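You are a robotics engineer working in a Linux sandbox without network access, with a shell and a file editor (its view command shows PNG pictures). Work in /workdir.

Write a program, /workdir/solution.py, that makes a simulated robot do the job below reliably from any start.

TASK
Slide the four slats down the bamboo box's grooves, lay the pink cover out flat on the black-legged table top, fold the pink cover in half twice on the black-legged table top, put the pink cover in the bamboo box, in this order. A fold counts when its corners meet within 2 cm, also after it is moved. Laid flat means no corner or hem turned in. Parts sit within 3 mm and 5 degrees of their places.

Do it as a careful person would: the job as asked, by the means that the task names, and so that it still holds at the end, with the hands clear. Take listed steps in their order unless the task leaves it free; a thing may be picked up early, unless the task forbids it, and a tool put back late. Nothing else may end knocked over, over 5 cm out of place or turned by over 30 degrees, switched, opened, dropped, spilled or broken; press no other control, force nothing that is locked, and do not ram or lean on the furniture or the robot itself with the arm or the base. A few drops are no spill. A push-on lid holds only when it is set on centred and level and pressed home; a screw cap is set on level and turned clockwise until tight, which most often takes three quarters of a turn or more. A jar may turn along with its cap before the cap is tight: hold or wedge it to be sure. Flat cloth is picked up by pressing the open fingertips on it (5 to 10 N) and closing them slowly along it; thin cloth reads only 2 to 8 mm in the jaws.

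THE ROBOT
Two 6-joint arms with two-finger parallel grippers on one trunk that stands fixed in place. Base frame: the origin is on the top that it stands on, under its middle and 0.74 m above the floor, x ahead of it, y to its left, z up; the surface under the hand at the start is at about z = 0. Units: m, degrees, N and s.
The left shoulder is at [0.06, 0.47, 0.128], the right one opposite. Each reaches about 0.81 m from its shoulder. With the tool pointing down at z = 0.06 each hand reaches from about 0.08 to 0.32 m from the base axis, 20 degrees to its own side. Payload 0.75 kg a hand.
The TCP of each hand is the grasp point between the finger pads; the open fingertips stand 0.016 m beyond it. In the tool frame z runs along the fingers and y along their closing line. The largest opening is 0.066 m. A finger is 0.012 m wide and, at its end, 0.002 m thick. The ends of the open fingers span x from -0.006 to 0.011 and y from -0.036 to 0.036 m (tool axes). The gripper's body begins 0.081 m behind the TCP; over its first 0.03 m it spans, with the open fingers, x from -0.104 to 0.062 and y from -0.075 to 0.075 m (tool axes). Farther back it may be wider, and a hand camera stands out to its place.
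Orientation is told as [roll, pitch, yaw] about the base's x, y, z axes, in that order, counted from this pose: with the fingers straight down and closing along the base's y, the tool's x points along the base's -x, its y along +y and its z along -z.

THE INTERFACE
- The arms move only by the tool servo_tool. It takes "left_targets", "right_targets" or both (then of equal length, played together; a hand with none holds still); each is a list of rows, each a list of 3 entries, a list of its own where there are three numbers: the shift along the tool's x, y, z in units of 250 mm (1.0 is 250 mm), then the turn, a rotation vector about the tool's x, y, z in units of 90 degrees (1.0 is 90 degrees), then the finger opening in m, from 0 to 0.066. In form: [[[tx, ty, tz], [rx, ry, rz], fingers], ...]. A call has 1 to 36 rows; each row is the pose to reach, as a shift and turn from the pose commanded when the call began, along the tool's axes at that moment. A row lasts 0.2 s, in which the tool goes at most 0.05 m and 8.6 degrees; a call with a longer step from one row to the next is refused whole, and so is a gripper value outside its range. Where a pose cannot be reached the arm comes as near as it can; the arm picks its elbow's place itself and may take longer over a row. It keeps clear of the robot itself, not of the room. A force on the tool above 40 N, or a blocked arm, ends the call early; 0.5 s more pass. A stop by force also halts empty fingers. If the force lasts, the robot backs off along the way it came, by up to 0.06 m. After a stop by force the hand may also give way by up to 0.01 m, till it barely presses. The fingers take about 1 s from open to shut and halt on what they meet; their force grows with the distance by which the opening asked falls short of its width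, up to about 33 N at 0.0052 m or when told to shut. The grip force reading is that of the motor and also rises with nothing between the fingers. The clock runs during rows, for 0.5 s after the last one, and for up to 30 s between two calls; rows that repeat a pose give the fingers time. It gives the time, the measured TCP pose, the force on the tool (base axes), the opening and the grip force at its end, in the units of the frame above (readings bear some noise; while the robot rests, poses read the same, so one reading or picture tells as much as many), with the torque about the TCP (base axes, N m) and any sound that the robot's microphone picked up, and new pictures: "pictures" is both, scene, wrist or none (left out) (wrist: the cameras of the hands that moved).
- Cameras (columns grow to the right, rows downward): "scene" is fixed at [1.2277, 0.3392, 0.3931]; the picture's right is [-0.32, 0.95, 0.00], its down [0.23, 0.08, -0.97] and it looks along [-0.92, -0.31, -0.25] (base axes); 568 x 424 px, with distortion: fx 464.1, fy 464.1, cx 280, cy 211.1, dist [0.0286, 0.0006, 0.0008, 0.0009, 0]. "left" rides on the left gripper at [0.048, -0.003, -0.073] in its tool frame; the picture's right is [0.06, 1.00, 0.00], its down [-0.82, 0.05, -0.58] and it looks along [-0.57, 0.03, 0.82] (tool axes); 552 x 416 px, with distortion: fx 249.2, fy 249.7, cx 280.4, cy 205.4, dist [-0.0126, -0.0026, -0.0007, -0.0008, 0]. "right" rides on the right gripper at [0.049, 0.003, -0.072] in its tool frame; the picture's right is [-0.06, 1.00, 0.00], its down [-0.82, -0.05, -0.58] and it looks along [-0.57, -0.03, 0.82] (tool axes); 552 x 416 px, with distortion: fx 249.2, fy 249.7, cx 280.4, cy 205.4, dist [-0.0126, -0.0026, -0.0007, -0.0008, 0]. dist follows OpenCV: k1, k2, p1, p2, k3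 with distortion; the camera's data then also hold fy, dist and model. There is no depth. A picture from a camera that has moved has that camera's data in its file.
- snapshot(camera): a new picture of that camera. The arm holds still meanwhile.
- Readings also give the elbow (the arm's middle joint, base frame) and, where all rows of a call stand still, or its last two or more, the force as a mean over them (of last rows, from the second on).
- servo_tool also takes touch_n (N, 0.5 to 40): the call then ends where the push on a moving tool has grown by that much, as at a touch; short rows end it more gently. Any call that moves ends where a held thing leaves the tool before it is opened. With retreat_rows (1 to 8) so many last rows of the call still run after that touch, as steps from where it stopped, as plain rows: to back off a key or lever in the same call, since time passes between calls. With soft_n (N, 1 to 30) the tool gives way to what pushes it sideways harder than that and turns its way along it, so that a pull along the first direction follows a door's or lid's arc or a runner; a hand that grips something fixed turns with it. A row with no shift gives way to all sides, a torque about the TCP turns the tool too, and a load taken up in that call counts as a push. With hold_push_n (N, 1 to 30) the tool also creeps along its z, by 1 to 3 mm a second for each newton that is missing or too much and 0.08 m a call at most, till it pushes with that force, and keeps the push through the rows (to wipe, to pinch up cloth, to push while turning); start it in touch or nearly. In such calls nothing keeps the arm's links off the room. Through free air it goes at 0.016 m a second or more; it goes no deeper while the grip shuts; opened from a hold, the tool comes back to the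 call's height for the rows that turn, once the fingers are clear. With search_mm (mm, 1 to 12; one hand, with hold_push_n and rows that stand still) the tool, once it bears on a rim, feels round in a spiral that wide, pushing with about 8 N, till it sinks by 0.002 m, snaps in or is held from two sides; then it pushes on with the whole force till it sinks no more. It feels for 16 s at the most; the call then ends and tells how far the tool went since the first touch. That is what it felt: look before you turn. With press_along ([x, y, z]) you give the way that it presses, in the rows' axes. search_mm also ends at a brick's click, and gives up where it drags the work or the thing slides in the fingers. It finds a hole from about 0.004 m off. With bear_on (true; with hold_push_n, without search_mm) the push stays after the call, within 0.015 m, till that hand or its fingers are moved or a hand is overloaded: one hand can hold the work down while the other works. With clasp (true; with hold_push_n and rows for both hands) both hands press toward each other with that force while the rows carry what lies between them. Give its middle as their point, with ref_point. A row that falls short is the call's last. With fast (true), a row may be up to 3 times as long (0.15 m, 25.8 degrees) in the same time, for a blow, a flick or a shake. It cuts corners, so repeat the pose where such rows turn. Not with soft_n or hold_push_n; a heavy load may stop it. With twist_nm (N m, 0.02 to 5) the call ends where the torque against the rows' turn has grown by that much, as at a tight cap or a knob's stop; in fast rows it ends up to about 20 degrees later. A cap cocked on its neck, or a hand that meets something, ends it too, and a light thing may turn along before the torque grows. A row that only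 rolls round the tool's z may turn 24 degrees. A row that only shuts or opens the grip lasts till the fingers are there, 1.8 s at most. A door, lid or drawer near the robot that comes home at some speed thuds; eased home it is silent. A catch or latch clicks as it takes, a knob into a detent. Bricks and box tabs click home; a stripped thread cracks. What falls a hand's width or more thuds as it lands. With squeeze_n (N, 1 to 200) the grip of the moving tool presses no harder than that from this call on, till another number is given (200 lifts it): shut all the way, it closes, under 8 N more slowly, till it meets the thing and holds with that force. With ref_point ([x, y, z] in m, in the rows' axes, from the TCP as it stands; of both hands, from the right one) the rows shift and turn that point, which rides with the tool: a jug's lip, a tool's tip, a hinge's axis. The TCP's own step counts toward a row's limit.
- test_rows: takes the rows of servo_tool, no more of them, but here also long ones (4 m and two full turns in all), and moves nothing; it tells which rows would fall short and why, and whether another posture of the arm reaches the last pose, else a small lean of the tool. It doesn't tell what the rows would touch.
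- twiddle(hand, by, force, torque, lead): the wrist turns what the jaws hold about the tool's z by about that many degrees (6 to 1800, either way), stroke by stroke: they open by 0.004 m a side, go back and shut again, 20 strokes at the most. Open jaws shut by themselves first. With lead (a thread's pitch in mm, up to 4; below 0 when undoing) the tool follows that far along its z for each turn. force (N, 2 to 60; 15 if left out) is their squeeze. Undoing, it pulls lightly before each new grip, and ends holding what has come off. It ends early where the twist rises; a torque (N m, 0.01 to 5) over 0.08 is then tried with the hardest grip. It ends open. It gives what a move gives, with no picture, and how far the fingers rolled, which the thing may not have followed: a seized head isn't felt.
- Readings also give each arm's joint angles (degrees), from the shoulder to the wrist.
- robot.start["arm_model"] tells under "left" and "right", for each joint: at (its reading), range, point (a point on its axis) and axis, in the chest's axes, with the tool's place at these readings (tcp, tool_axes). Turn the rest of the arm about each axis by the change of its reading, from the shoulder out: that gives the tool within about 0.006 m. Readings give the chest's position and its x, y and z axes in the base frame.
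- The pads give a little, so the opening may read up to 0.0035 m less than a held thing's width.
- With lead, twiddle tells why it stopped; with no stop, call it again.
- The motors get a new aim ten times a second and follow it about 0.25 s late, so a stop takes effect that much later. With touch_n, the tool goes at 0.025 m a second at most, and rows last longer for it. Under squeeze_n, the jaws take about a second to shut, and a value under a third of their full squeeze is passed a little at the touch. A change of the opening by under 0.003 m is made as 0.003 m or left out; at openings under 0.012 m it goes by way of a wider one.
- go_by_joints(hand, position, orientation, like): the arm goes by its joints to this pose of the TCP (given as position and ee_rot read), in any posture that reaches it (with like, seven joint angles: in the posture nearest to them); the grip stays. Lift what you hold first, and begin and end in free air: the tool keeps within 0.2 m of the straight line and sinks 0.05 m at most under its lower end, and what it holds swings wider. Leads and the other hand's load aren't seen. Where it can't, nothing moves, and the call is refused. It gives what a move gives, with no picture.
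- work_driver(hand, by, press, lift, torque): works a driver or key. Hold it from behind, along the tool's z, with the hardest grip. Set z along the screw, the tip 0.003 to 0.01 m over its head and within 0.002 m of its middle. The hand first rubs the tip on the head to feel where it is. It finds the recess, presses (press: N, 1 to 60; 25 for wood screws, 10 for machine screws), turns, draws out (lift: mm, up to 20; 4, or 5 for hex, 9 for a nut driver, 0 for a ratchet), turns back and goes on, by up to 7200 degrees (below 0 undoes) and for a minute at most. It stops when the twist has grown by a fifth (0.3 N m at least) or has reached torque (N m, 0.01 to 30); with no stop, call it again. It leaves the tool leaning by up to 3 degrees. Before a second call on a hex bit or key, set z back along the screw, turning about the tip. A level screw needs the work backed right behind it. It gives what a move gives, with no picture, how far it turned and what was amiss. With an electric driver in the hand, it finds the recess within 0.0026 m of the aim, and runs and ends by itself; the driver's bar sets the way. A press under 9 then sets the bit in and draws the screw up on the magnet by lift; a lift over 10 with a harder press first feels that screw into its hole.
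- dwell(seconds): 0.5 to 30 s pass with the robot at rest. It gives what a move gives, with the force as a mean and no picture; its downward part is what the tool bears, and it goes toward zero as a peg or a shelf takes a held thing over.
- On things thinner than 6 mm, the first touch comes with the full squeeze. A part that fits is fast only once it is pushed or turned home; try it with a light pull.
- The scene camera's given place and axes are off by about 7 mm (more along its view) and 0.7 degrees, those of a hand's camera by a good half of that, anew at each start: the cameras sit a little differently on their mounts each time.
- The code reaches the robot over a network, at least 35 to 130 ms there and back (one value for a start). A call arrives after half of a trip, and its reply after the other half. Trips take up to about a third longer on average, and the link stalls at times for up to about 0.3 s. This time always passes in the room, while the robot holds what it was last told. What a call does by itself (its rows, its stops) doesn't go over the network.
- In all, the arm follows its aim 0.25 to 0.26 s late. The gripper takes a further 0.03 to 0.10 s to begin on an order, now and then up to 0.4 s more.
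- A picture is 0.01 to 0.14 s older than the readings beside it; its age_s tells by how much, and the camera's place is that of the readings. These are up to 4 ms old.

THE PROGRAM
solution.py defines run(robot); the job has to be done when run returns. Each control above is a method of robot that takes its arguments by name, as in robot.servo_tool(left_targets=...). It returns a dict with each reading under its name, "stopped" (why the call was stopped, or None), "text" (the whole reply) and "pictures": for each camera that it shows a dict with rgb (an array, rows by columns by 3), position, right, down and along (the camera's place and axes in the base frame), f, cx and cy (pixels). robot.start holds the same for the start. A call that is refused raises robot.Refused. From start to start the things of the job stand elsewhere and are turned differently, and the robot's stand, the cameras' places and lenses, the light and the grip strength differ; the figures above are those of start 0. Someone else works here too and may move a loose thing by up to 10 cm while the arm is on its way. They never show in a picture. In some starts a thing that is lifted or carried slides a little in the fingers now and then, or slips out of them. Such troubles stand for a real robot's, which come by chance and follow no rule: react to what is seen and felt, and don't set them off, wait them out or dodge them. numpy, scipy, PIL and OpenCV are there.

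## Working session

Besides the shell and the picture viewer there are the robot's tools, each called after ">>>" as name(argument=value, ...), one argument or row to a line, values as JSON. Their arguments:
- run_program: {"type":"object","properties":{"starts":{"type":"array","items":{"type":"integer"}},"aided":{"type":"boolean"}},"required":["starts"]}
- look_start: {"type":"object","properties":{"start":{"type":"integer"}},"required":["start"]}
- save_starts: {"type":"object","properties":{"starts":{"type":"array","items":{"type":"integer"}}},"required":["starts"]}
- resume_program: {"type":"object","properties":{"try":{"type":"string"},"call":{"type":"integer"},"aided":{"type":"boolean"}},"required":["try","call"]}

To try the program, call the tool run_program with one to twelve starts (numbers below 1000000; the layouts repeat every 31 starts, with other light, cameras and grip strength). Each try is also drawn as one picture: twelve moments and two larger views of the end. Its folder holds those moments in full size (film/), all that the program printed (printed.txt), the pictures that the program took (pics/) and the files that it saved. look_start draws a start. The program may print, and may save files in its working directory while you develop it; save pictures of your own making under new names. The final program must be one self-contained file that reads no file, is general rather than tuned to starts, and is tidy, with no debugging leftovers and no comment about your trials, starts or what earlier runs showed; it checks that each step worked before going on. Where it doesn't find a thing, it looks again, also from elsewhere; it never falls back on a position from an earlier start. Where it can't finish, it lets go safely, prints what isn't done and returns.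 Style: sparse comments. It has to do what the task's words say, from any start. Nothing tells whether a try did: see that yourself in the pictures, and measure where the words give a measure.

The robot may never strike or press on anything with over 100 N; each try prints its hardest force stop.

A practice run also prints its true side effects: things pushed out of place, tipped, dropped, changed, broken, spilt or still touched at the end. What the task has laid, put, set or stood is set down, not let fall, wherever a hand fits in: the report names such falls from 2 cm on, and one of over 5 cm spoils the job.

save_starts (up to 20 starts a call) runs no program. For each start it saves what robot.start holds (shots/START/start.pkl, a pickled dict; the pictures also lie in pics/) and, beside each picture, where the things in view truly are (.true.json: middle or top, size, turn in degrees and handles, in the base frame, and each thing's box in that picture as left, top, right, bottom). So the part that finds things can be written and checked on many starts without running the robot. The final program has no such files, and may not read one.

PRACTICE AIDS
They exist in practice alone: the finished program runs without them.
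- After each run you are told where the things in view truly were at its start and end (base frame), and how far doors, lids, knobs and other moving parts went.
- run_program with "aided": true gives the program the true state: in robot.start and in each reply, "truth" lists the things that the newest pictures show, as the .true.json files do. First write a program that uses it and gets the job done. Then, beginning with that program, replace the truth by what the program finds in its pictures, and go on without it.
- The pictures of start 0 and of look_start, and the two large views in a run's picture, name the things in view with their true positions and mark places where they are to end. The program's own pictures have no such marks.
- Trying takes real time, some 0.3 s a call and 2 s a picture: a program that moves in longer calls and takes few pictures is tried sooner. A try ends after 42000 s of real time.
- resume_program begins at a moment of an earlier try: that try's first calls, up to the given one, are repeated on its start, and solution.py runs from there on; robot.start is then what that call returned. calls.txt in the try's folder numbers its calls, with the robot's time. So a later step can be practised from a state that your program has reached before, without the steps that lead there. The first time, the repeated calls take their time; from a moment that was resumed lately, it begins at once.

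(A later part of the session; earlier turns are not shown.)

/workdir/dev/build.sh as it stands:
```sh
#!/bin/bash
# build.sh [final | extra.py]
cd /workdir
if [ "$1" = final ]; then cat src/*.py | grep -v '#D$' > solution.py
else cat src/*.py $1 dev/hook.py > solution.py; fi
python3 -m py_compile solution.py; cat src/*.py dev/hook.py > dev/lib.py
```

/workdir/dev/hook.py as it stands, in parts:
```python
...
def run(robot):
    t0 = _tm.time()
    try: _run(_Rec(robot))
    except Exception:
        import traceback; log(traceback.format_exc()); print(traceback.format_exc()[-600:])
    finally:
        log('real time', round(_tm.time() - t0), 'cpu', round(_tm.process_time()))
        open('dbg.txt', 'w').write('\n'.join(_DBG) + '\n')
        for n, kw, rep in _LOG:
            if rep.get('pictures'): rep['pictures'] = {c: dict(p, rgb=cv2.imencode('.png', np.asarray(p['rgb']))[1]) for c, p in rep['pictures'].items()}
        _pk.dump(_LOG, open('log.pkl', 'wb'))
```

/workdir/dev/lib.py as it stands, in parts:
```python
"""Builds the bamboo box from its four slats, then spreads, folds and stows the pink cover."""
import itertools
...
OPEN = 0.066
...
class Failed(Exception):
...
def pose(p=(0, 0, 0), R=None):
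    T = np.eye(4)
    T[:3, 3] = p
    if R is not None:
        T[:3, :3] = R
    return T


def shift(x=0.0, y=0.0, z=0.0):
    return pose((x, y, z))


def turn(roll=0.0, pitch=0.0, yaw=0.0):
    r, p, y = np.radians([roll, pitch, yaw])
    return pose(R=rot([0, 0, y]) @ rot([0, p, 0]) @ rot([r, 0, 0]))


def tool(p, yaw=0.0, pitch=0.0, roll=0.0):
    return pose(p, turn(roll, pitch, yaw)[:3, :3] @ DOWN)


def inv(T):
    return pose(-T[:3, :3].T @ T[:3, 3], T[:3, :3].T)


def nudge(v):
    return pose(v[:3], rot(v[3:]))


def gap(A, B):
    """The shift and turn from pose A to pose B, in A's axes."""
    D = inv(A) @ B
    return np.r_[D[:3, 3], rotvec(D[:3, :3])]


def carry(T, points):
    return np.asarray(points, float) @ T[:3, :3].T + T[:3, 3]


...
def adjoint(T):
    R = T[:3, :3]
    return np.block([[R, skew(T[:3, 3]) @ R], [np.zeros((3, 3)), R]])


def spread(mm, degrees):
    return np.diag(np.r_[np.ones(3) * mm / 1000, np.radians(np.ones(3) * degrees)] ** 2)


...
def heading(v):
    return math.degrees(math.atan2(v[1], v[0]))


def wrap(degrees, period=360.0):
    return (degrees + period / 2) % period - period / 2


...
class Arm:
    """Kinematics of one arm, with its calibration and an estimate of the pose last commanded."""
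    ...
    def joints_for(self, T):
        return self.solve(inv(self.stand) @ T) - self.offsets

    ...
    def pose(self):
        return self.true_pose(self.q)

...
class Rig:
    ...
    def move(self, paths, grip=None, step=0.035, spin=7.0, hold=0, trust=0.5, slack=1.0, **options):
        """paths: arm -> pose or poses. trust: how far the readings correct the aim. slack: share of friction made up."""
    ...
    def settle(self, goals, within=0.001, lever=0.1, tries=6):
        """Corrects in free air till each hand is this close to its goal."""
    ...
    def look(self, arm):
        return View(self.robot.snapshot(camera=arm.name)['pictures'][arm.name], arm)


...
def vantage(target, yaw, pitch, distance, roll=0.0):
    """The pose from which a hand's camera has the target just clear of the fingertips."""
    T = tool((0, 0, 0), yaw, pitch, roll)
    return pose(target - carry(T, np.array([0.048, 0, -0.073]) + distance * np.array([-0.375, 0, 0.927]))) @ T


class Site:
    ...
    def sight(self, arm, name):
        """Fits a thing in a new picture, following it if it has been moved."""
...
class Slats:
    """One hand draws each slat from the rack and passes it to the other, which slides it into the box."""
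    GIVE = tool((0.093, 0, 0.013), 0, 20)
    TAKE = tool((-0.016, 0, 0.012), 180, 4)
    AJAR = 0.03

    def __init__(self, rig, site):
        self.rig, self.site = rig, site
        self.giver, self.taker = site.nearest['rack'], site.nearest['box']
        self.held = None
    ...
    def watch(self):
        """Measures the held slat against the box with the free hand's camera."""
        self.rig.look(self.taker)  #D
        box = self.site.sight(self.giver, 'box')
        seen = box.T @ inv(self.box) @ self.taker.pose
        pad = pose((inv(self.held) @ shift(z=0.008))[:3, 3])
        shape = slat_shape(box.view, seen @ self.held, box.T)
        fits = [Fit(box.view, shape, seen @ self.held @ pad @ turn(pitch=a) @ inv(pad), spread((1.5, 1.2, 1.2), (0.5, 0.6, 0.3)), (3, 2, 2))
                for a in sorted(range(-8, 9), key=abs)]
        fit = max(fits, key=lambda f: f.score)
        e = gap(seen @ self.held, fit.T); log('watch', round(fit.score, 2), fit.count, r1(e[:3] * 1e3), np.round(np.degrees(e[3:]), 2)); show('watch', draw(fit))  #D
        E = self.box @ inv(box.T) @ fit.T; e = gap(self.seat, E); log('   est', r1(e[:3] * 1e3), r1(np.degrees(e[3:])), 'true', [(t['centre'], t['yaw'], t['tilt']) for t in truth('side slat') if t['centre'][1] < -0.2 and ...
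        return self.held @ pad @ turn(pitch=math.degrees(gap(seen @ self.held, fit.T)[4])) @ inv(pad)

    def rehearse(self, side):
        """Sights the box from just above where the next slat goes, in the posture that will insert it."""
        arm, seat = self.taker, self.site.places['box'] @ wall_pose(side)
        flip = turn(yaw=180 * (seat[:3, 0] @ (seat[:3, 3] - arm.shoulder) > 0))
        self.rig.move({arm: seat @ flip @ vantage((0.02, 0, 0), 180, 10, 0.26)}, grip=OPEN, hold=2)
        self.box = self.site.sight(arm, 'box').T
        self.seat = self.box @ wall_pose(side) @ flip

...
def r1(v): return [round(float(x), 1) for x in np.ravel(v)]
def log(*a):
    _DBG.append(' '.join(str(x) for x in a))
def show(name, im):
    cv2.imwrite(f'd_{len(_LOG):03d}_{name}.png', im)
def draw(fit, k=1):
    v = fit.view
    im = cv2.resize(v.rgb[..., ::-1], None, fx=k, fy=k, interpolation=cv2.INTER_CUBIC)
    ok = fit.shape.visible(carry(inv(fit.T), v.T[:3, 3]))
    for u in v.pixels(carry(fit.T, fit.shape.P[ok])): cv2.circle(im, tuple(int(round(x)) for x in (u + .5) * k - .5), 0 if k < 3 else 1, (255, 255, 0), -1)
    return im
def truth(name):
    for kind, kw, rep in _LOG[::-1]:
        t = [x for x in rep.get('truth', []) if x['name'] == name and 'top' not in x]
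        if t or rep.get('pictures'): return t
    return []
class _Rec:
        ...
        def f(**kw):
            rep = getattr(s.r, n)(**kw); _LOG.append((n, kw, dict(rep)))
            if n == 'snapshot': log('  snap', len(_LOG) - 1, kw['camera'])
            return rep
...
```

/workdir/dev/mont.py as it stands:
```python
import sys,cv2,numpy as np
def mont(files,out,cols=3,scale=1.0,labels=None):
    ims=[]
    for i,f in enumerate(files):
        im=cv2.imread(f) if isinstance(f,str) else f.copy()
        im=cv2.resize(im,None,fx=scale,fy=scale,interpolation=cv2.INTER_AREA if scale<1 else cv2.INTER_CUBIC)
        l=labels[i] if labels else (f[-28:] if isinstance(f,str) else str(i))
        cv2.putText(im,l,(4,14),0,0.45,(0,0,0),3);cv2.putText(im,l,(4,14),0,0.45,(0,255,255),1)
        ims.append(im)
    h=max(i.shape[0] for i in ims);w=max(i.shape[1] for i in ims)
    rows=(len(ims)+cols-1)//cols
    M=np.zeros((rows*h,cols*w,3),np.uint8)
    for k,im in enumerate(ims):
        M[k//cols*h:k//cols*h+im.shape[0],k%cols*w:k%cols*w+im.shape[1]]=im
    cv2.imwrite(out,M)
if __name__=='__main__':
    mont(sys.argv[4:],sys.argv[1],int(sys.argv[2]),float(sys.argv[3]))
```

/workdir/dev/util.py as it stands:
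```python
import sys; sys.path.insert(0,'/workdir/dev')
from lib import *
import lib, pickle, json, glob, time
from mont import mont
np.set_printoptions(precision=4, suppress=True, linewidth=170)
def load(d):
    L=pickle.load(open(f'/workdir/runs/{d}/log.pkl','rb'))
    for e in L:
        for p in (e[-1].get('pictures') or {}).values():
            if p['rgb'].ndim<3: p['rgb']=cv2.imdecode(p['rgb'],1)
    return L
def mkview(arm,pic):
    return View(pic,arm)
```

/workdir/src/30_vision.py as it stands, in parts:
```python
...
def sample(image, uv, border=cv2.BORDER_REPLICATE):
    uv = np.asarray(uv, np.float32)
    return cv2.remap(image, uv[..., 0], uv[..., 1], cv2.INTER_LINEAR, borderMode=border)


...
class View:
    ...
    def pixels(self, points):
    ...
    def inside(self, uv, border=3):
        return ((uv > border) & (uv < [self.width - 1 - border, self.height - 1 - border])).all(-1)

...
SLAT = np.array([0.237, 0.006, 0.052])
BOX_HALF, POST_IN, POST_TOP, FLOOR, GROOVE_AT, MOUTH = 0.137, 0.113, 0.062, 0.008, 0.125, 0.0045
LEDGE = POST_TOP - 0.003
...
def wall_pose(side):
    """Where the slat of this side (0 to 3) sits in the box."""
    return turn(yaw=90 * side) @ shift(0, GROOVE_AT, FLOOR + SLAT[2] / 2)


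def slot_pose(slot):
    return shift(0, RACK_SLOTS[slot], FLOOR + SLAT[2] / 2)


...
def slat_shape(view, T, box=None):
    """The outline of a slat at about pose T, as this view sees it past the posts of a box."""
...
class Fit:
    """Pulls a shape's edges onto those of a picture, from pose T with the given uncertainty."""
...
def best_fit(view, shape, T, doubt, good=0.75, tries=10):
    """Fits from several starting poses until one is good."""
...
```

```bash
cd /workdir && cp src/40_slats.py dev/40_slats_v1.txt && cat > src/40_slats.py <<'EOF'
# ---------------------------------------------------------------- the slats

class Slats:
    """One hand draws each slat from the rack and passes it to the other, which slides it into the box."""
    GIVE = tool((0.093, 0, 0.013), 0, 20)
    TAKE = tool((-0.024, 0, 0.015), 180, 4)
    AJAR = 0.03
    MOUTH = LEDGE - FLOOR

    def __init__(self, rig, site):
        self.rig, self.site = rig, site
        self.giver, self.taker = site.nearest['rack'], site.nearest['box']
        self.link = np.eye(4)
        self.box = self.seat = self.side = self.flip = self.held = self.zero = None

    @staticmethod
    def holds(arm):
        return 0.002 < arm.width < 0.009

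    def keep(self, arm):
        if not self.holds(arm):
            raise Failed('a slat slipped from the %s hand' % arm.name)

    def draw_out(self):
        rig, site, arm = self.rig, self.site, self.giver
        for _ in range(4):
            rack = site.places['rack']
            rig.move({arm: vantage(rack[:3, 3], wrap(heading(rack[:3, 0]), 180), 10, 0.27)}, grip=OPEN, hold=2)
            fit = site.sight(arm, 'rack')
            if np.linalg.norm(gap(rack, fit.T)[:3]) > 0.02:
                continue
            slot = min(site.slots, key=lambda k: arm.side * (fit.T @ slot_pose(k))[1, 3])
            slat = fit.T @ slot_pose(slot)
            grasp = slat @ turn(yaw=180 * (slat[0, 0] < 0)) @ self.GIVE
            rig.move({arm: shift(z=0.045) @ grasp}, grip=self.AJAR)
            if rig.move({arm: grasp}, step=0.015, touch_n=14):
                rig.settle({arm: grasp}, 0.0015)
                rig.grip({arm: 0.0})
                if self.holds(arm):
                    rig.move({arm: shift(z=0.075) @ grasp}, step=0.02)
                    if self.holds(arm):
                        return site.slots.remove(slot)
            rig.grip({arm: self.AJAR})
            rig.move({arm: shift(z=0.075) @ grasp})
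        raise Failed('no slat could be drawn from the rack')

    def rehearse(self, side):
        """Sights the box from just above where the next slat goes, in the posture that will insert it."""
        arm = self.taker
        for _ in range(3):
            seat = self.site.places['box'] @ wall_pose(side)
            self.side, self.flip = side, turn(yaw=180 * (seat[:3, 0] @ (seat[:3, 3] - arm.shoulder) > 0))
            self.rig.move({arm: seat @ self.flip @ vantage((0.02, 0, 0), 180, 10, 0.26)}, grip=OPEN, hold=2)
            self.set_box(self.site.sight(arm, 'box').T)
            if np.linalg.norm(gap(seat, self.seat)[:3]) < 0.02:
                break

    def set_box(self, box):
        self.box, self.seat = box, box @ wall_pose(self.side) @ self.flip

    def pass_over(self):
        rig, giver, taker = self.rig, self.giver, self.taker
        spot = shift(0.3, 0.07 * taker.side, 0.16) @ turn(yaw=90 * giver.side)
        rig.move({giver: [shift(0.3, 0.14 * giver.side, 0.16) @ turn(yaw=45 * giver.side) @ self.GIVE, spot @ self.GIVE]})
        for roll in (30, 42, 20):
            self.keep(giver)
            rig.move({taker: spot @ turn(roll=roll * giver.side) @ vantage((0.02, 0, 0), 180, 35, 0.23)}, grip=OPEN, hold=2)
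            view, guess, A = rig.look(taker), giver.pose @ inv(self.GIVE), adjoint(self.GIVE)
            fit = best_fit(view, slat_shape(view, guess), guess, spread(3, 1) + A @ spread((3, 0, 3), (0, 4, 0)) @ A.T, 0.8, 20)
            e = gap(guess, fit.T); log('pass', round(fit.score, 2), fit.count, r1(e[:3] * 1e3), np.round(np.degrees(e[3:]), 2)); show('pass', draw(fit))  #D
            if fit.score < 0.55:
                continue
            given, grasp = inv(giver.pose) @ fit.T, fit.T @ self.TAKE
            rig.move({taker: [grasp @ shift(z=-0.06), grasp]}, grip=self.AJAR, step=0.025)
            rig.settle({taker: grasp}, 0.0012)
            rig.grip({taker: 0.0})
            if self.holds(taker):
                self.held = nudge(gap(taker.pose, giver.pose @ given @ self.TAKE) * [1, 0, 1, 0, 1, 0]) @ inv(self.TAKE)
                rig.grip({giver: self.AJAR})
                return rig.move({giver: giver.goal @ shift(z=-0.06)})
            rig.grip({taker: self.AJAR})
            rig.move({taker: grasp @ shift(z=-0.06)})
        raise Failed('a slat could not be passed from hand to hand')

    def pivoted(self, degrees):
        pad = pose((inv(self.held) @ shift(z=0.006))[:3, 3])
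        return self.held @ pad @ turn(pitch=degrees) @ inv(pad)

    def gauge(self, view):
        """How far the slat has pivoted in the jaws, from where its far end shows between the fingers."""
        angles = np.arange(-12, 12, 0.1)
        probe = [[(d - SLAT[0] / 2, y, SLAT[2] / 2) for y in np.linspace(-0.0016, 0.0016, 5)] for d in (-0.003, -0.0015, 0.0015, 0.003)]
        uv = np.array([view.pixels(carry(view.hand @ self.pivoted(a), probe)) for a in angles])
        colour = sample(view.image, uv.reshape(len(angles), -1, 2)).reshape(len(angles), 2, -1, 3).mean(2)
        step = np.linalg.norm(colour[:, 0] - colour[:, 1], axis=1) / (colour.mean((1, 2)) + 15) * view.inside(uv, 1).all((1, 2))
        strong = step > max(0.16, 0.35 * step.max())
        if not strong.any():
            return None
        near = slice(strong.argmax(), strong.argmax() + 25)
        weight = np.maximum(step[near] - 0.7 * step[near].max(), 0)
        log('   gauge', round(angles[near] @ weight / weight.sum(), 1), round(step[near].max(), 2), round(step.max(), 2))  #D
        return angles[near] @ weight / weight.sum()

    def measure(self, first):
        """Shows the slat broadside to the free hand's camera, over the box, to learn how it sits in the jaws."""
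        rig, giver, taker = self.rig, self.giver, self.taker
        x, y = self.box[:2, 3]
        rig.move({taker: shift(x, y, 0.15) @ turn(yaw=180) @ inv(self.held)}, hold=1)
        rig.move({giver: shift(x, y + 0.34 * giver.side) @ turn(yaw=-90 * giver.side) @ tool((0.085, 0, 0.18), 0, -54)},
                 grip=OPEN, hold=3)
        self.keep(taker)
        box = self.site.sight(giver, 'box')
        link = gap(box.T, self.box)
        if first and np.linalg.norm(link[:3]) < 0.006 and abs(link[5]) < 0.03:
            self.link = nudge(link)
        self.set_box(box.T @ self.link)
        hand = box.T @ inv(self.box) @ taker.pose
        fit = best_fit(box.view, slat_shape(box.view, hand @ self.held), hand @ self.held, spread((4, 1.2, 4), (0.5, 3, 0.3)), 0.85, 20)
        change = gap(hand @ self.held, fit.T) * [1, 0, 1, 0, 1, 0]
        log('watch', round(fit.score, 2), fit.count, r1(change[:3] * 1e3), np.round(np.degrees(change[3:]), 2), 'link', r1(link[:3] * 1e3), r1(np.degrees(link[3:]))); show('watch', draw(fit))  #D
        if fit.score > 0.5:
            change[:3] *= 1.0 if np.linalg.norm(change[:3]) > 0.003 else 0.5
            self.held = self.held @ nudge(change)
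        view = rig.look(taker)
        T = view.hand @ self.held
        fit = Fit(view, slat_shape(view, T), T, spread((0.01, 1.5, 0.01), (0.01, 0.01, 0.7)))
        e = gap(view.hand @ self.held, fit.T); log('own', round(fit.score, 2), fit.count, r1(e[:3] * 1e3), np.round(np.degrees(e[3:]), 2)); show('own', draw(fit))  #D
        if fit.score > 0.5:
            self.held = inv(view.hand) @ fit.T
        zero = self.gauge(view)
        self.zero = zero if zero is not None and abs(zero) < 2 else 0.0

    def at(self, height, along=0.0, tilt=0.0):
        return self.seat @ nudge([along, 0, height, 0, tilt, 0]) @ inv(self.held)

    def ends(self):
        """Follows the slat's pivoting and gives the heights of its lower corners above the grooves' mouths."""
        self.keep(self.taker)
        pivot = self.gauge(self.rig.look(self.taker))
        if pivot is not None:
            self.held = self.pivoted(pivot - self.zero)
        corners = carry(inv(self.box) @ self.taker.pose @ self.held, np.array([(1, 0, -1), (-1, 0, -1)]) * SLAT / 2)
        e = gap(self.seat, self.taker.pose @ self.held); log('   ends', r1((corners[:, 2] - LEDGE) * 1e3), 'est', r1(e[:3] * 1e3 + [0, 0, 35]), r1(np.degrees(e[3:])), 'true', [(t['centre'], t['yaw'], t['tilt']) for t in truth('side slat') if t['centre'][1] < -0.2 and np.linalg.norm(np.subtract(t['centre'][:2], self.seat[:2, 3])) < 0.05], [t['centre'][:2] for t in truth('bamboo box')])  #D
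        return corners[:, 2] - LEDGE

    def jiggle(self, depth, tilt, toward, size, count=19):
        """Lowers the slat while it shakes sideways and leans toward the end that has found its groove."""
        start = gap(self.seat, self.taker.pose @ self.held) * [0, 0, 1, 0, 1, 0]
        goal, path = np.array([0, 0, self.MOUTH - depth, 0, tilt, 0]), []
        for k in range(1, count + 1):
            swing = size * math.sin(2 * math.pi * k / 8)
            along = 0.0015 * toward + (1 - abs(toward)) * size * math.sin(2 * math.pi * k / 13)
            shake = min(1, (count - k) / 3) * np.array([along, swing, 0, 0, 0, -5 * toward * swing])
            path.append(self.seat @ nudge(start + (goal - start) * min(1, k / (0.7 * count)) + shake) @ inv(self.held))
        self.rig.move({self.taker: path}, trust=0.6)

    def thread(self):
        """Feels both ends of the slat into their grooves."""
        rig, arm = self.rig, self.taker
        rig.move({arm: [self.at(0.115), self.at(self.MOUTH + 0.015)]}, hold=1)
        before = self.held
        self.ends()
        if abs(gap(before, self.held)[4]) > 0.035:
            return False
        above = self.at(self.MOUTH + 0.008, -0.0005, 0.025)
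        rig.move({arm: above}, hold=1)
        rig.settle({arm: above}, 0.0008, 0.12)
        self.jiggle(0.002, 0.02, -0.6, 0.0018)
        for size in (0.002, 0.0025, 0.003, 0.0035, 0.004, 0.003, 0.002):
            ends = self.ends()
            if ends.max() < -0.014:
                return True
            if abs(gap(inv(self.TAKE), self.held)[4]) > 0.17:
                break
            if ends.max() < -0.006:
                self.jiggle(0.021, 0, 0, 0.0005, 8)
            else:
                self.jiggle(0.0045 - min(ends.max(), 0), 0, np.clip((ends[1] - ends[0]) / 0.004, -1, 1), size)
        return False

    def insert(self):
        rig, arm = self.rig, self.taker
        for attempt in range(5):
            self.measure(attempt == 0)
            if self.thread():
                rig.move({arm: self.at(-0.004)}, step=0.005, trust=0, hold=1)
                if self.ends().max() < 0.014 - self.MOUTH:
                    rig.grip({arm: self.AJAR})
                    return rig.move({arm: shift(z=0.12) @ arm.goal})
            rig.move({arm: [self.at(self.MOUTH + 0.01), self.at(0.115)]}, step=0.01)
        raise Failed('a slat would not go down its grooves')

    def run(self):
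        box = self.site.places['box']
        for side in sorted(range(4), key=lambda k: self.giver.side * (box @ wall_pose(k))[1, 3]):
            self.draw_out()
            self.rehearse(side)
            self.pass_over()
            self.insert()
            self.site.walls.append(side)


EOF
grep -n "MOUTH" src/30_vision.py | head -3; dev/build.sh; cd dev; python3 - <<'EOF'
from util import *
L=load('011_start1'); r=Arm('right',L[0][2])
for y in (0,180):
    print(y, np.degrees(r.joints_for(shift(.305,-.4,.15)@turn(yaw=y)@Slats.TAKE)))
for k in range(4):
    seat=shift(.305,-.4)@wall_pose(k); f=turn(yaw=180 * (seat[:3, 0] @ (seat[:3, 3] - r.shoulder) > 0)); print(k, heading((seat@f)[:3,0]), np.degrees(r.joints_for(seat@f@Slats.TAKE)))
print(np.degrees(r.joints_for(shift(.3,-.07,.16)@turn(yaw=90)@Slats.TAKE)))
EOF
```

```text
71:BOX_HALF, POST_IN, POST_TOP, FLOOR, GROOVE_AT, MOUTH = 0.137, 0.113, 0.062, 0.008, 0.125, 0.0045
126:    o, i, near, far = BOX_HALF, POST_IN, GROOVE_AT - MOUTH, GROOVE_AT + MOUTH
0 [  18.6796  -25.5733  127.1097   -1.3274   74.6776 -161.0119]
180 [ 13.8955 -11.38   114.7611   0.9732  80.5035  13.7024]
0 180.0 [ 34.5732   7.0478 117.4376   2.6514  58.8372  33.1352]
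1 -90.00000000000001 [ 41.9744 -27.0528 152.4921  -3.5337  57.2878 -46.0448]
2 180.0 [-11.      -2.0323 129.2434  -0.9123  56.7189 -10.4732]
3 -90.00000000000001 [ 16.2651  13.7458 107.7292  -4.4473  59.7223 -71.4516]
[ 56.4598  15.0112  80.2885   2.2341  81.3712 146.1888]
```

```bash
cd /workdir && sed -i 's/self\.MOUTH/self.RIM/g; s/    MOUTH = LEDGE - FLOOR/    RIM = LEDGE - FLOOR/' src/40_slats.py && dev/build.sh
```

```text
(no output)
```

>>> run_program(
  starts=[2,15,3,4,5,6],
  aided=true,
)

```text
start 2: the program ran to its end; ended at 503 s after 301 calls; force stops 0; side effects: cb side0 is still touched; picture: runs/012_start2/film.png
truly, at the start (base frame, m): side slat middle [0.296, 0.347, 0.034], turned 19.0 degrees; side slat middle [0.313, 0.3, 0.034], turned 19.0 degrees; side slat middle [0.329, 0.252, 0.034], turned 19.0 degrees; side slat middle [0.345, 0.205, 0.034], turned 19.0 degrees; pink cover middle [0.355, -0.059, 0.021], its own corners [[0.281, 0.054, 0.04], [0.318, -0.106, 0.003], [0.369, -0.193, 0.003], [0.449, 0.079, 0.01]], 32% lying open; black-legged table top top [0.29, -0.05, 0.0], turned -90.0 degrees; bamboo box top [0.305, -0.4, 0.009], turned 0.0 degrees; slat insert middle [0.321, 0.276, 0.012], turned -71.0 degrees; bamboo box middle [0.305, -0.4, 0.031], turned -90.0 degrees; yellow t-shirt middle [0.594, -0.5, 0.035], its own corners (two of the hem, then the upper outer ends) [[0.513, -0.495, 0.002], [0.589, -0.477, 0.001], [0.61, -0.598, 0.001], [0.533, -0.427, 0.003]], the middle of its top edge [0.686, -0.552, 0.002], 17% lying open
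truly, at the end (base frame, m): side slat middle [0.307, -0.279, 0.15], turned -180.0 degrees; side slat middle [0.433, -0.403, 0.035], turned -90.0 degrees; side slat middle [0.182, -0.403, 0.072], turned -90.0 degrees; side slat middle [0.309, -0.529, 0.035], turned -180.0 degrees; pink cover middle [0.355, -0.059, 0.021], its own corners [[0.281, 0.054, 0.04], [0.318, -0.106, 0.003], [0.369, -0.193, 0.003], [0.449, 0.079, 0.01]], 32% lying open; black-legged table top top [0.29, -0.05, 0.0], turned -90.0 degrees; bamboo box top [0.308, -0.404, 0.009], turned 0.0 degrees; bamboo box middle [0.308, -0.404, 0.031], turned -90.0 degrees; yellow t-shirt middle [0.594, -0.5, 0.035], its own corners (two of the hem, then the upper outer ends) [[0.513, -0.495, 0.002], [0.589, -0.477, 0.001], [0.61, -0.598, 0.001], [0.533, -0.427, 0.003]], the middle of its top edge [0.686, -0.552, 0.002], 17% lying open
Traceback (most recent call last):
  File "solution.py", line 925, in run
    try: _run(_Rec(robot))
         ~~~~^^^^^^^^^^^^^
  File "solution.py", line 894, in run
    Slats(rig, site).run()
    ~~~~~~~~~~~~~~~~~~~~^^
  File "solution.py", line 886, in run
    self.insert()
    ~~~~~~~~~~~^^
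  File "solution.py", line 878, in insert
    raise Failed('a slat would not go down its grooves')
<run_path>.Failed: a slat would not go down its grooves

start 15: the program ran to its end; ended at 306 s after 182 calls; force stops 0; side effects: cb side2 is still touched; picture: runs/012_start15/film.png
truly, at the start (base frame, m): side slat middle [0.342, 0.339, 0.034], turned -29.0 degrees; side slat middle [0.318, 0.295, 0.034], turned -29.0 degrees; side slat middle [0.294, 0.251, 0.034], turned -29.0 degrees; side slat middle [0.27, 0.207, 0.034], turned -29.0 degrees; pink cover middle [0.355, -0.059, 0.021], its own corners [[0.281, 0.054, 0.04], [0.318, -0.106, 0.003], [0.369, -0.193, 0.003], [0.449, 0.079, 0.01]], 32% lying open; black-legged table top top [0.29, -0.05, 0.0], turned -90.0 degrees; bamboo box top [0.305, -0.4, 0.009], turned 0.0 degrees; bamboo box middle [0.305, -0.4, 0.031], turned -90.0 degrees; yellow t-shirt middle [0.594, -0.5, 0.035], its own corners (two of the hem, then the upper outer ends) [[0.513, -0.495, 0.002], [0.589, -0.477, 0.001], [0.61, -0.598, 0.001], [0.533, -0.427, 0.003]], the middle of its top edge [0.686, -0.552, 0.002], 17% lying open; slat insert middle [0.306, 0.273, 0.012], turned -119.0 degrees
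truly, at the end (base frame, m): side slat middle [0.342, 0.339, 0.034], turned -29.0 degrees; side slat middle [0.318, 0.295, 0.034], turned -29.0 degrees; side slat middle [0.432, -0.401, 0.163], turned -91.0 degrees; side slat middle [0.305, -0.528, 0.035], turned 179.0 degrees; pink cover middle [0.355, -0.059, 0.021], its own corners [[0.281, 0.054, 0.04], [0.318, -0.106, 0.003], [0.369, -0.193, 0.003], [0.449, 0.079, 0.01]], 32% lying open; bamboo box top [0.307, -0.403, 0.009], turned -1.0 degrees; bamboo box middle [0.307, -0.403, 0.031], turned -91.0 degrees; yellow t-shirt middle [0.594, -0.5, 0.035], its own corners (two of the hem, then the upper outer ends) [[0.513, -0.495, 0.002], [0.589, -0.477, 0.001], [0.61, -0.598, 0.001], [0.533, -0.427, 0.003]], the middle of its top edge [0.686, -0.552, 0.002], 17% lying open
Traceback (most recent call last):
  File "solution.py", line 925, in run
    try: _run(_Rec(robot))
         ~~~~^^^^^^^^^^^^^
  File "solution.py", line 894, in run
    Slats(rig, site).run()
    ~~~~~~~~~~~~~~~~~~~~^^
  File "solution.py", line 886, in run
    self.insert()
    ~~~~~~~~~~~^^
  File "solution.py", line 878, in insert
    raise Failed('a slat would not go down its grooves')
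<run_path>.Failed: a slat would not go down its grooves

start 3: the program ran to its end; ended at 181 s after 120 calls; force stops 0; side effects: cb side3 is still touched; picture: runs/012_start3/film.png
truly, at the start (base frame, m): side slat middle [0.319, 0.346, 0.034], turned -3.0 degrees; side slat middle [0.317, 0.296, 0.034], turned -3.0 degrees; side slat middle [0.314, 0.246, 0.034], turned -3.0 degrees; side slat middle [0.312, 0.196, 0.034], turned -3.0 degrees; pink cover middle [0.355, -0.059, 0.021], its own corners [[0.281, 0.054, 0.04], [0.318, -0.106, 0.003], [0.369, -0.193, 0.003], [0.449, 0.079, 0.01]], 32% lying open; black-legged table top top [0.29, -0.05, 0.0], turned -90.0 degrees; bamboo box top [0.305, -0.4, 0.009], turned 0.0 degrees; slat insert middle [0.316, 0.271, 0.012], turned -93.0 degrees; bamboo box middle [0.305, -0.4, 0.031], turned -90.0 degrees; yellow t-shirt middle [0.594, -0.5, 0.035], its own corners (two of the hem, then the upper outer ends) [[0.513, -0.495, 0.002], [0.589, -0.477, 0.001], [0.61, -0.598, 0.001], [0.533, -0.427, 0.003]], the middle of its top edge [0.686, -0.552, 0.002], 17% lying open
truly, at the end (base frame, m): side slat middle [0.319, 0.346, 0.034], turned -3.0 degrees; side slat middle [0.317, 0.296, 0.034], turned -3.0 degrees; side slat middle [0.314, 0.246, 0.034], turned -3.0 degrees; side slat middle [0.303, -0.524, 0.146], turned 180.0 degrees; pink cover middle [0.355, -0.059, 0.021], its own corners [[0.281, 0.054, 0.04], [0.318, -0.106, 0.003], [0.369, -0.193, 0.003], [0.449, 0.079, 0.01]], 32% lying open; bamboo box top [0.304, -0.399, 0.009], turned 0.0 degrees; bamboo box middle [0.304, -0.399, 0.031], turned -90.0 degrees; yellow t-shirt middle [0.594, -0.5, 0.035], its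 own corners (two of the hem, then the upper outer ends) [[0.513, -0.495, 0.002], [0.589, -0.477, 0.001], [0.61, -0.598, 0.001], [0.533, -0.427, 0.003]], the middle of its top edge [0.686, -0.552, 0.002], 17% lying open; slotted jig middle [0.64, -0.78, -0.04], turned 180.0 degrees; slat insert middle [0.316, 0.271, 0.012], turned -93.0 degrees
Traceback (most recent call last):
  File "solution.py", line 925, in run
    try: _run(_Rec(robot))
         ~~~~^^^^^^^^^^^^^
  File "solution.py", line 894, in run
    Slats(rig, site).run()
    ~~~~~~~~~~~~~~~~~~~~^^
  File "solution.py", line 886, in run
    self.insert()
    ~~~~~~~~~~~^^
  File "solution.py", line 878, in insert
    raise Failed('a slat would not go down its grooves')
<run_path>.Failed: a slat would not go down its grooves

start 4: the program ran to its end; ended at 189 s after 126 calls; force stops 0; side effects: cb side3 is still touched; picture: runs/012_start4/film.png
truly, at the start (base frame, m): side slat middle [0.367, 0.349, 0.034], turned -6.0 degrees; side slat middle [0.361, 0.299, 0.034], turned -6.0 degrees; side slat middle [0.356, 0.249, 0.034], turned -6.0 degrees; side slat middle [0.351, 0.2, 0.034], turned -6.0 degrees; pink cover middle [0.355, -0.059, 0.021], its own corners [[0.281, 0.054, 0.04], [0.318, -0.106, 0.003], [0.369, -0.193, 0.003], [0.449, 0.079, 0.01]], 32% lying open; black-legged table top top [0.29, -0.05, 0.0], turned -90.0 degrees; bamboo box top [0.305, -0.4, 0.009], turned 0.0 degrees; slat insert middle [0.359, 0.274, 0.012], turned -96.0 degrees; bamboo box middle [0.305, -0.4, 0.031], turned -90.0 degrees; yellow t-shirt middle [0.594, -0.5, 0.035], its own corners (two of the hem, then the upper outer ends) [[0.513, -0.495, 0.002], [0.589, -0.477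, 0.001], [0.61, -0.598, 0.001], [0.533, -0.427, 0.003]], the middle of its top edge [0.686, -0.552, 0.002], 17% lying open
truly, at the end (base frame, m): side slat middle [0.367, 0.349, 0.034], turned -6.0 degrees; side slat middle [0.361, 0.299, 0.034], turned -6.0 degrees; side slat middle [0.356, 0.249, 0.034], turned -6.0 degrees; side slat middle [0.304, -0.525, 0.144], turned 180.0 degrees; pink cover middle [0.355, -0.059, 0.021], its own corners [[0.281, 0.054, 0.04], [0.318, -0.106, 0.003], [0.369, -0.193, 0.003], [0.449, 0.079, 0.01]], 32% lying open; bamboo box top [0.304, -0.399, 0.009], turned 0.0 degrees; bamboo box middle [0.304, -0.399, 0.031], turned -90.0 degrees; yellow t-shirt middle [0.594, -0.5, 0.035], its own corners (two of the hem, then the upper outer ends) [[0.513, -0.495, 0.002], [0.589, -0.477, 0.001], [0.61, -0.598, 0.001], [0.533, -0.427, 0.003]], the middle of its top edge [0.686, -0.552, 0.002], 17% lying open; panel insert middle [0.23, -0.345, -0.228], turned -90.0 degrees; slotted jig middle [0.64, -0.78, -0.04], turned 180.0 degrees
Traceback (most recent call last):
  File "solution.py", line 925, in run
    try: _run(_Rec(robot))
         ~~~~^^^^^^^^^^^^^
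  File "solution.py", line 894, in run
    Slats(rig, site).run()
    ~~~~~~~~~~~~~~~~~~~~^^
  File "solution.py", line 886, in run
    self.insert()
    ~~~~~~~~~~~^^
  File "solution.py", line 878, in insert
    raise Failed('a slat would not go down its grooves')
<run_path>.Failed: a slat would not go down its grooves

start 5: the program ran to its end; ended at 334 s after 204 calls; force stops 0; side effects: cb side1 is still touched; picture: runs/012_start5/film.png
truly, at the start (base frame, m): side slat middle [0.361, 0.353, 0.034], turned -9.0 degrees; side slat middle [0.353, 0.304, 0.034], turned -9.0 degrees; side slat middle [0.344, 0.254, 0.034], turned -9.0 degrees; side slat middle [0.336, 0.205, 0.034], turned -9.0 degrees; pink cover middle [0.355, -0.059, 0.021], its own corners [[0.281, 0.054, 0.04], [0.318, -0.106, 0.003], [0.369, -0.193, 0.003], [0.449, 0.079, 0.01]], 32% lying open; bamboo box top [0.305, -0.4, 0.009], turned 0.0 degrees; slat insert middle [0.348, 0.279, 0.012], turned -99.0 degrees; bamboo box middle [0.305, -0.4, 0.031], turned -90.0 degrees; yellow t-shirt middle [0.594, -0.5, 0.035], its own corners (two of the hem, then the upper outer ends) [[0.513, -0.495, 0.002], [0.589, -0.477, 0.001], [0.61, -0.598, 0.001], [0.533, -0.427, 0.003]], the middle of its top edge [0.686, -0.552, 0.002], 17% lying open
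truly, at the end (base frame, m): side slat middle [0.361, 0.353, 0.034], turned -9.0 degrees; side slat middle [0.426, -0.4, 0.146], turned -90.0 degrees; side slat middle [0.178, -0.401, 0.069], turned -90.0 degrees; side slat middle [0.303, -0.524, 0.035], turned -180.0 degrees; pink cover middle [0.355, -0.059, 0.021], its own corners [[0.281, 0.054, 0.04], [0.318, -0.106, 0.003], [0.369, -0.193, 0.003], [0.449, 0.079, 0.01]], 32% lying open; bamboo box top [0.302, -0.399, 0.009], turned 0.0 degrees; bamboo box middle [0.302, -0.399, 0.031], turned -90.0 degrees; yellow t-shirt middle [0.594, -0.5, 0.035], its own corners (two of the hem, then the upper outer ends) [[0.513, -0.495, 0.002], [0.589, -0.477, 0.001], [0.61, -0.598, 0.001], [0.533, -0.427, 0.003]], the middle of its top edge [0.686, -0.552, 0.002], 17% lying open
Traceback (most recent call last):
  File "solution.py", line 925, in run
    try: _run(_Rec(robot))
         ~~~~^^^^^^^^^^^^^
  File "solution.py", line 894, in run
    Slats(rig, site).run()
    ~~~~~~~~~~~~~~~~~~~~^^
  File "solution.py", line 886, in run
    self.insert()
    ~~~~~~~~~~~^^
  File "solution.py", line 878, in insert
    raise Failed('a slat would not go down its grooves')
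<run_path>.Failed: a slat would not go down its grooves

start 6: the program ran to its end; ended at 531 s after 316 calls; force stops 0; side effects: cb side0 is still touched; picture: runs/012_start6/film.png
truly, at the start (base frame, m): side slat middle [0.316, 0.343, 0.034], turned 3.0 degrees; side slat middle [0.319, 0.293, 0.034], turned 3.0 degrees; side slat middle [0.322, 0.243, 0.034], turned 3.0 degrees; side slat middle [0.324, 0.193, 0.034], turned 3.0 degrees; pink cover middle [0.355, -0.059, 0.021], its own corners [[0.281, 0.054, 0.04], [0.318, -0.106, 0.003], [0.369, -0.193, 0.003], [0.449, 0.079, 0.01]], 32% lying open; black-legged table top top [0.29, -0.05, 0.0], turned -90.0 degrees; bamboo box top [0.305, -0.4, 0.009], turned 0.0 degrees; bamboo box middle [0.305, -0.4, 0.031], turned -90.0 degrees; yellow t-shirt middle [0.594, -0.5, 0.035], its own corners (two of the hem, then the upper outer ends) [[0.513, -0.495, 0.002], [0.589, -0.477, 0.001], [0.61, -0.598, 0.001], [0.533, -0.427, 0.003]], the middle of its top edge [0.686, -0.552, 0.002], 17% lying open; slat insert middle [0.32, 0.268, 0.012], turned -87.0 degrees
truly, at the end (base frame, m): side slat middle [0.31, -0.274, 0.148], turned -180.0 degrees; side slat middle [0.436, -0.397, 0.035], turned -89.0 degrees; side slat middle [0.186, -0.401, 0.035], turned -89.0 degrees; side slat middle [0.312, -0.524, 0.035], turned -179.0 degrees; pink cover middle [0.355, -0.059, 0.021], its own corners [[0.281, 0.054, 0.04], [0.318, -0.106, 0.003], [0.369, -0.193, 0.003], [0.449, 0.079, 0.01]], 32% lying open; black-legged table top top [0.29, -0.05, 0.0], turned -90.0 degrees; bamboo box top [0.311, -0.399, 0.009], turned 1.0 degrees; bamboo box middle [0.311, -0.399, 0.031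], turned -89.0 degrees; yellow t-shirt middle [0.594, -0.5, 0.035], its own corners (two of the hem, then the upper outer ends) [[0.513, -0.495, 0.002], [0.589, -0.477, 0.001], [0.61, -0.598, 0.001], [0.533, -0.427, 0.003]], the middle of its top edge [0.686, -0.552, 0.002], 17% lying open
Traceback (most recent call last):
  File "solution.py", line 925, in run
    try: _run(_Rec(robot))
         ~~~~^^^^^^^^^^^^^
  File "solution.py", line 894, in run
    Slats(rig, site).run()
    ~~~~~~~~~~~~~~~~~~~~^^
  File "solution.py", line 886, in run
    self.insert()
    ~~~~~~~~~~~^^
  File "solution.py", line 878, in insert
    raise Failed('a slat would not go down its grooves')
<run_path>.Failed: a slat would not go down its grooves
```

```bash
cd /workdir; sed -i 's/print(traceback.format_exc()\[-600:\])/print(traceback.format_exc()[-120:])/' dev/hook.py; grep -E '^pass|^own|^watch|gauge|ends|STOP' runs/012_start3/dbg.txt | cut -c1-190 | head -50
```

```text
pass 0.91 194 [-0.6, 0.4, -0.0] [ 0.75 -0.43 -0.1 ]
watch 0.88 152 [2.1, 0.0, 0.8] [-0.    0.24  0.  ] link [-1.4, -0.2, -0.4] [0.2, 0.0, 0.0]
own 0.88 69 [-0.0, -0.2, -0.0] [ 0.   -0.   -0.08]
   gauge -0.8 1.03 1.03
   gauge -0.9 1.03 1.03
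   ends [13.4, 13.5] est [0.4, -0.2, 99.5] [-0.1, 0.0, -0.2] true [([0.304, -0.525, 0.098], 180.0, 0)] [[0.305, -0.4]]
   gauge -1.1 0.75 0.75
   ends [-1.3, 3.8] est [-0.5, -0.6, 87.3] [-0.1, 1.2, 0.4] true [([0.305, -0.525, 0.087], -179.0, 1)] [[0.305, -0.4]]
   gauge -0.5 1.08 1.08
   ends [-1.9, 0.5] est [0.4, 1.1, 85.3] [0.4, 0.6, -0.2] true [([0.304, -0.526, 0.085], 180.0, 0)] [[0.305, -0.4]]
   gauge -0.8 1.13 1.13
   ends [-2.6, 0.8] est [-0.5, 1.1, 85.1] [0.2, 0.8, -0.1] true [([0.305, -0.526, 0.085], 180.0, 0)] [[0.305, -0.4]]
   gauge -0.5 1.21 1.21
   ends [-4.1, 0.5] est [-1.1, 0.8, 84.2] [0.3, 1.1, -0.2] true [([0.305, -0.526, 0.085], 180.0, 1)] [[0.305, -0.4]]
   gauge 0.3 1.2 1.2
   ends [-5.4, 0.6] est [-1.5, 1.0, 83.6] [-0.0, 1.5, -0.1] true [([0.305, -0.526, 0.085], 180.0, 1)] [[0.305, -0.4]]
   gauge 0.7 1.3 1.3
   ends [-7.5, 0.5] est [-1.6, 0.5, 82.5] [0.4, 1.9, 0.2] true [([0.305, -0.525, 0.085], -180.0, 1)] [[0.305, -0.4]]
   gauge 1.2 1.33 1.33
   ends [-9.5, 0.5] est [-1.8, 0.1, 81.5] [-0.1, 2.4, -0.0] true [([0.305, -0.525, 0.085], -180.0, 1)] [[0.305, -0.4]]
watch 0.9 163 [2.0, 0.0, 1.3] [0.   4.98 0.  ] link [0.3, -1.1, -0.1] [0.2, 0.1, 0.3]
own 0.86 76 [0.0, 0.0, -0.0] [ 0.   -0.   -0.05]
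   gauge -0.2 0.9 0.9
   gauge -0.1 1.15 1.15
   ends [13.3, 12.1] est [1.1, -0.2, 98.7] [-0.1, -0.3, -0.2] true [([0.301, -0.524, 0.098], 180.0, 1)] [[0.303, -0.399]]
   gauge -0.8 1.2 1.2
   ends [-0.5, 3.5] est [-1.9, 0.9, 87.5] [0.1, 1.0, 0.1] true [([0.304, -0.525, 0.087], 180.0, 1)] [[0.303, -0.399]]
watch 0.92 142 [0.5, 0.0, 0.3] [-0.    0.22  0.  ] link [-1.7, 0.1, -0.4] [0.2, 0.0, -0.0]
own 0.85 75 [-0.0, -0.0, -0.0] [ 0.   -0.   -0.05]
   gauge -0.5 0.71 0.71
   gauge -0.5 1.13 1.13
   ends [14.9, 15.6] est [-0.1, 0.5, 101.2] [0.3, 0.2, -0.1] true [([0.303, -0.525, 0.1], 180.0, 0)] [[0.303, -0.399]]
   gauge -0.8 1.26 1.26
   ends [-3.7, 1.3] est [-1.6, 0.8, 84.8] [0.2, 1.2, -0.2] true [([0.305, -0.525, 0.084], 180.0, 1)] [[0.304, -0.399]]
watch 0.87 148 [0.8, 0.0, 0.1] [-0.   -0.15  0.  ] link [-1.6, -0.0, -0.2] [0.2, 0.0, -0.0]
own 0.95 74 [0.0, 0.0, -0.0] [ 0.   -0.    0.02]
   gauge -0.1 0.69 0.69
   gauge -0.1 0.99 0.99
   ends [15.3, 15.7] est [0.3, 0.5, 101.5] [0.1, 0.1, -0.3] true [([0.304, -0.525, 0.1], 180.0, 0)] [[0.304, -0.399]]
   gauge 1.1 1.19 1.19
   ends [-6.9, 4.2] est [-1.6, -0.2, 84.6] [0.0, 2.7, -0.0] true [([0.305, -0.525, 0.083], 180.0, 2)] [[0.304, -0.399]]
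watch 0.93 147 [0.3, 0.0, -0.2] [-0.    0.25  0.  ] link [-1.4, -0.3, -0.4] [0.2, 0.1, 0.1]
own 0.92 76 [0.0, 0.0, -0.0] [ 0.   -0.    0.01]
   gauge -0.2 0.64 0.64
   gauge -0.2 0.68 0.68
   ends [14.9, 15.4] est [0.5, 1.3, 101.1] [0.1, 0.1, -0.6] true [([0.303, -0.526, 0.1], 179.0, 0)] [[0.304, -0.399]]
   gauge -0.7 1.28 1.28
   ends [-1.2, 4.0] est [-1.4, -0.2, 87.4] [0.1, 1.3, 0.4] true [([0.305, -0.524, 0.087], -180.0, 1)] [[0.304, -0.399]]
```

```bash
cd /workdir && awk '/^pass/{n++} n==1' runs/012_start3/dbg.txt | grep -E "move.*\(.r|ends|watch|snap" | sed -n 9,48p | cut -c1-150; ls runs/012_start3/pics | tail -40 | tr '\n' ' '
```

```text
   ends [13.4, 13.5] est [0.4, -0.2, 99.5] [-0.1, 0.0, -0.2] true [([0.304, -0.525, 0.098], 180.0, 0)] [[0.305, -0.4]]
  move 90.5 2 None ('r', [326.8, -523.2, 106.3], [-0.3, 0.5, -0.5], [-0.0, 0.2, 0.2], 0.0048, [4.0, -0.7, 0.5])
  move 94.9 19 None ('r', [327.1, -522.9, 100.0], [0.4, 0.8, 3.3], [-0.1, -0.3, -0.4], 0.0048, [3.7, -1.0, 6.3])
  snap 64 right
   ends [-1.3, 3.8] est [-0.5, -0.6, 87.3] [-0.1, 1.2, 0.4] true [([0.305, -0.525, 0.087], -179.0, 1)] [[0.305, -0.4]]
  move 99.3 19 None ('r', [326.5, -524.7, 97.8], [-0.5, -1.0, 4.1], [0.4, -0.3, 0.2], 0.0048, [-10.1, -0.1, 13.8])
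  snap 66 right
   ends [-1.9, 0.5] est [0.4, 1.1, 85.3] [0.4, 0.6, -0.2] true [([0.304, -0.526, 0.085], 180.0, 0)] [[0.305, -0.4]]
  move 103.8 19 None ('r', [327.3, -524.8, 97.7], [0.3, -1.1, 4.0], [0.2, -0.8, 0.1], 0.0048, [-11.3, 1.0, 17.5])
  snap 68 right
   ends [-2.6, 0.8] est [-0.5, 1.1, 85.1] [0.2, 0.8, -0.1] true [([0.305, -0.526, 0.085], 180.0, 0)] [[0.305, -0.4]]
  move 108.2 19 None ('r', [327.9, -524.5, 96.9], [0.9, -0.8, 3.2], [0.3, -0.7, 0.2], 0.0048, [-11.3, 2.1, 20.4])
  snap 70 right
   ends [-4.1, 0.5] est [-1.1, 0.8, 84.2] [0.3, 1.1, -0.2] true [([0.305, -0.526, 0.085], 180.0, 1)] [[0.305, -0.4]]
  move 112.6 19 None ('r', [328.3, -524.6, 96.4], [1.3, -1.0, 2.7], [-0.0, -0.3, 0.1], 0.0048, [-9.0, -1.3, 22.7])
  snap 72 right
   ends [-5.4, 0.6] est [-1.5, 1.0, 83.6] [-0.0, 1.5, -0.1] true [([0.305, -0.526, 0.085], 180.0, 1)] [[0.305, -0.4]]
  move 117.1 19 None ('r', [328.5, -523.9, 95.5], [1.3, -0.3, 1.8], [0.4, -0.3, -0.1], 0.0048, [-7.2, -0.8, 20.7])
  snap 74 right
   ends [-7.5, 0.5] est [-1.6, 0.5, 82.5] [0.4, 1.9, 0.2] true [([0.305, -0.525, 0.085], -180.0, 1)] [[0.305, -0.4]]
  move 121.5 19 None ('r', [328.8, -523.8, 94.7], [1.5, -0.2, 1.0], [-0.1, -0.3, 0.0], 0.0048, [-5.5, -1.5, 22.0])
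  snap 76 right
   ends [-9.5, 0.5] est [-1.8, 0.1, 81.5] [-0.1, 2.4, -0.0] true [([0.305, -0.525, 0.085], -180.0, 1)] [[0.305, -0.4]]
  move 126.0 19 None ('r', [329.0, -523.8, 93.9], [1.5, -0.1, 0.3], [0.2, -0.4, -0.0], 0.0048, [-3.4, -0.2, 22.6])
  move 128.1 8 None ('r', [324.6, -521.3, 149.8], [-2.9, 2.4, -12.3], [-1.0, 2.5, -0.4], 0.0048, [-0.3, 0.4, -0.4])
  move 129.7 5 None ('r', [326.4, -398.0, 157.1], [-0.9, 0.5, -6.3], [-0.3, 1.2, 0.1], 0.0048, [-3.1, -1.6, 0.1])
  snap 81 left
watch 0.9 163 [2.0, 0.0, 1.3] [0.   4.98 0.  ] link [0.3, -1.1, -0.1] [0.2, 0.1, 0.3]
  snap 82 right
  move 133.3 7 None ('r', [326.1, -522.8, 107.5], [-1.1, 0.0, -2.4], [-0.2, 0.4, 0.2], 0.0048, [0.5, 0.0, 1.9])
  snap 84 right
   ends [13.3, 12.1] est [1.1, -0.2, 98.7] [-0.1, -0.3, -0.2] true [([0.301, -0.524, 0.098], 180.0, 1)] [[0.303, -0.399]]
  move 134.3 2 None ('r', [327.5, -522.7, 102.0], [0.1, 0.1, -1.6], [-0.1, 0.3, -0.2], 0.0048, [4.4, -0.4, -0.3])
  move 135.3 2 None ('r', [327.3, -522.9, 103.5], [-0.1, -0.1, -0.0], [-0.0, -0.1, -0.1], 0.0048, [4.1, -0.3, 0.5])
  move 139.6 19 None ('r', [328.8, -523.7, 96.8], [1.9, -0.9, 3.4], [0.2, -0.5, -0.0], 0.0048, [4.9, -2.6, 6.1])
  snap 88 right
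   ends [-0.5, 3.5] est [-1.9, 0.9, 87.5] [0.1, 1.0, 0.1] true [([0.304, -0.525, 0.087], 180.0, 1)] [[0.303, -0.399]]
  move 141.8 8 None ('r', [325.8, -521.3, 156.2], [-1.3, 1.7, -2.7], [-0.1, 0.3, -0.1], 0.0048, [0.4, 1.2, -0.1])
  move 143.4 5 None ('r', [328.1, -396.7, 160.1], [0.5, 0.8, -0.4], [-0.2, 0.0, 0.2], 0.0048, [-4.8, -1.4, -1.0])
  snap 92 left
086_right.json 086_right.png 088_right.json 088_right.png 091_right.json 091_right.png 093_right.json 093_right.png 099_left.json 099_left.png 100_right.json 100_right.png 103_right.json 103_right.png 107_right.json 107_right.png 112_left.json 112_left.png 113_right.json 113_right.png 115_right.json 115_right.png 120_right.json 120_right.png 124_left.json 124_left.png 125_right.json 125_right.png 127_right.json 127_right.png 131_right.json 131_right.png 136_left.json 136_left.png 137_right.json 137_right.png 139_right.json 139_right.png 142_right.json 142_right.png 
```

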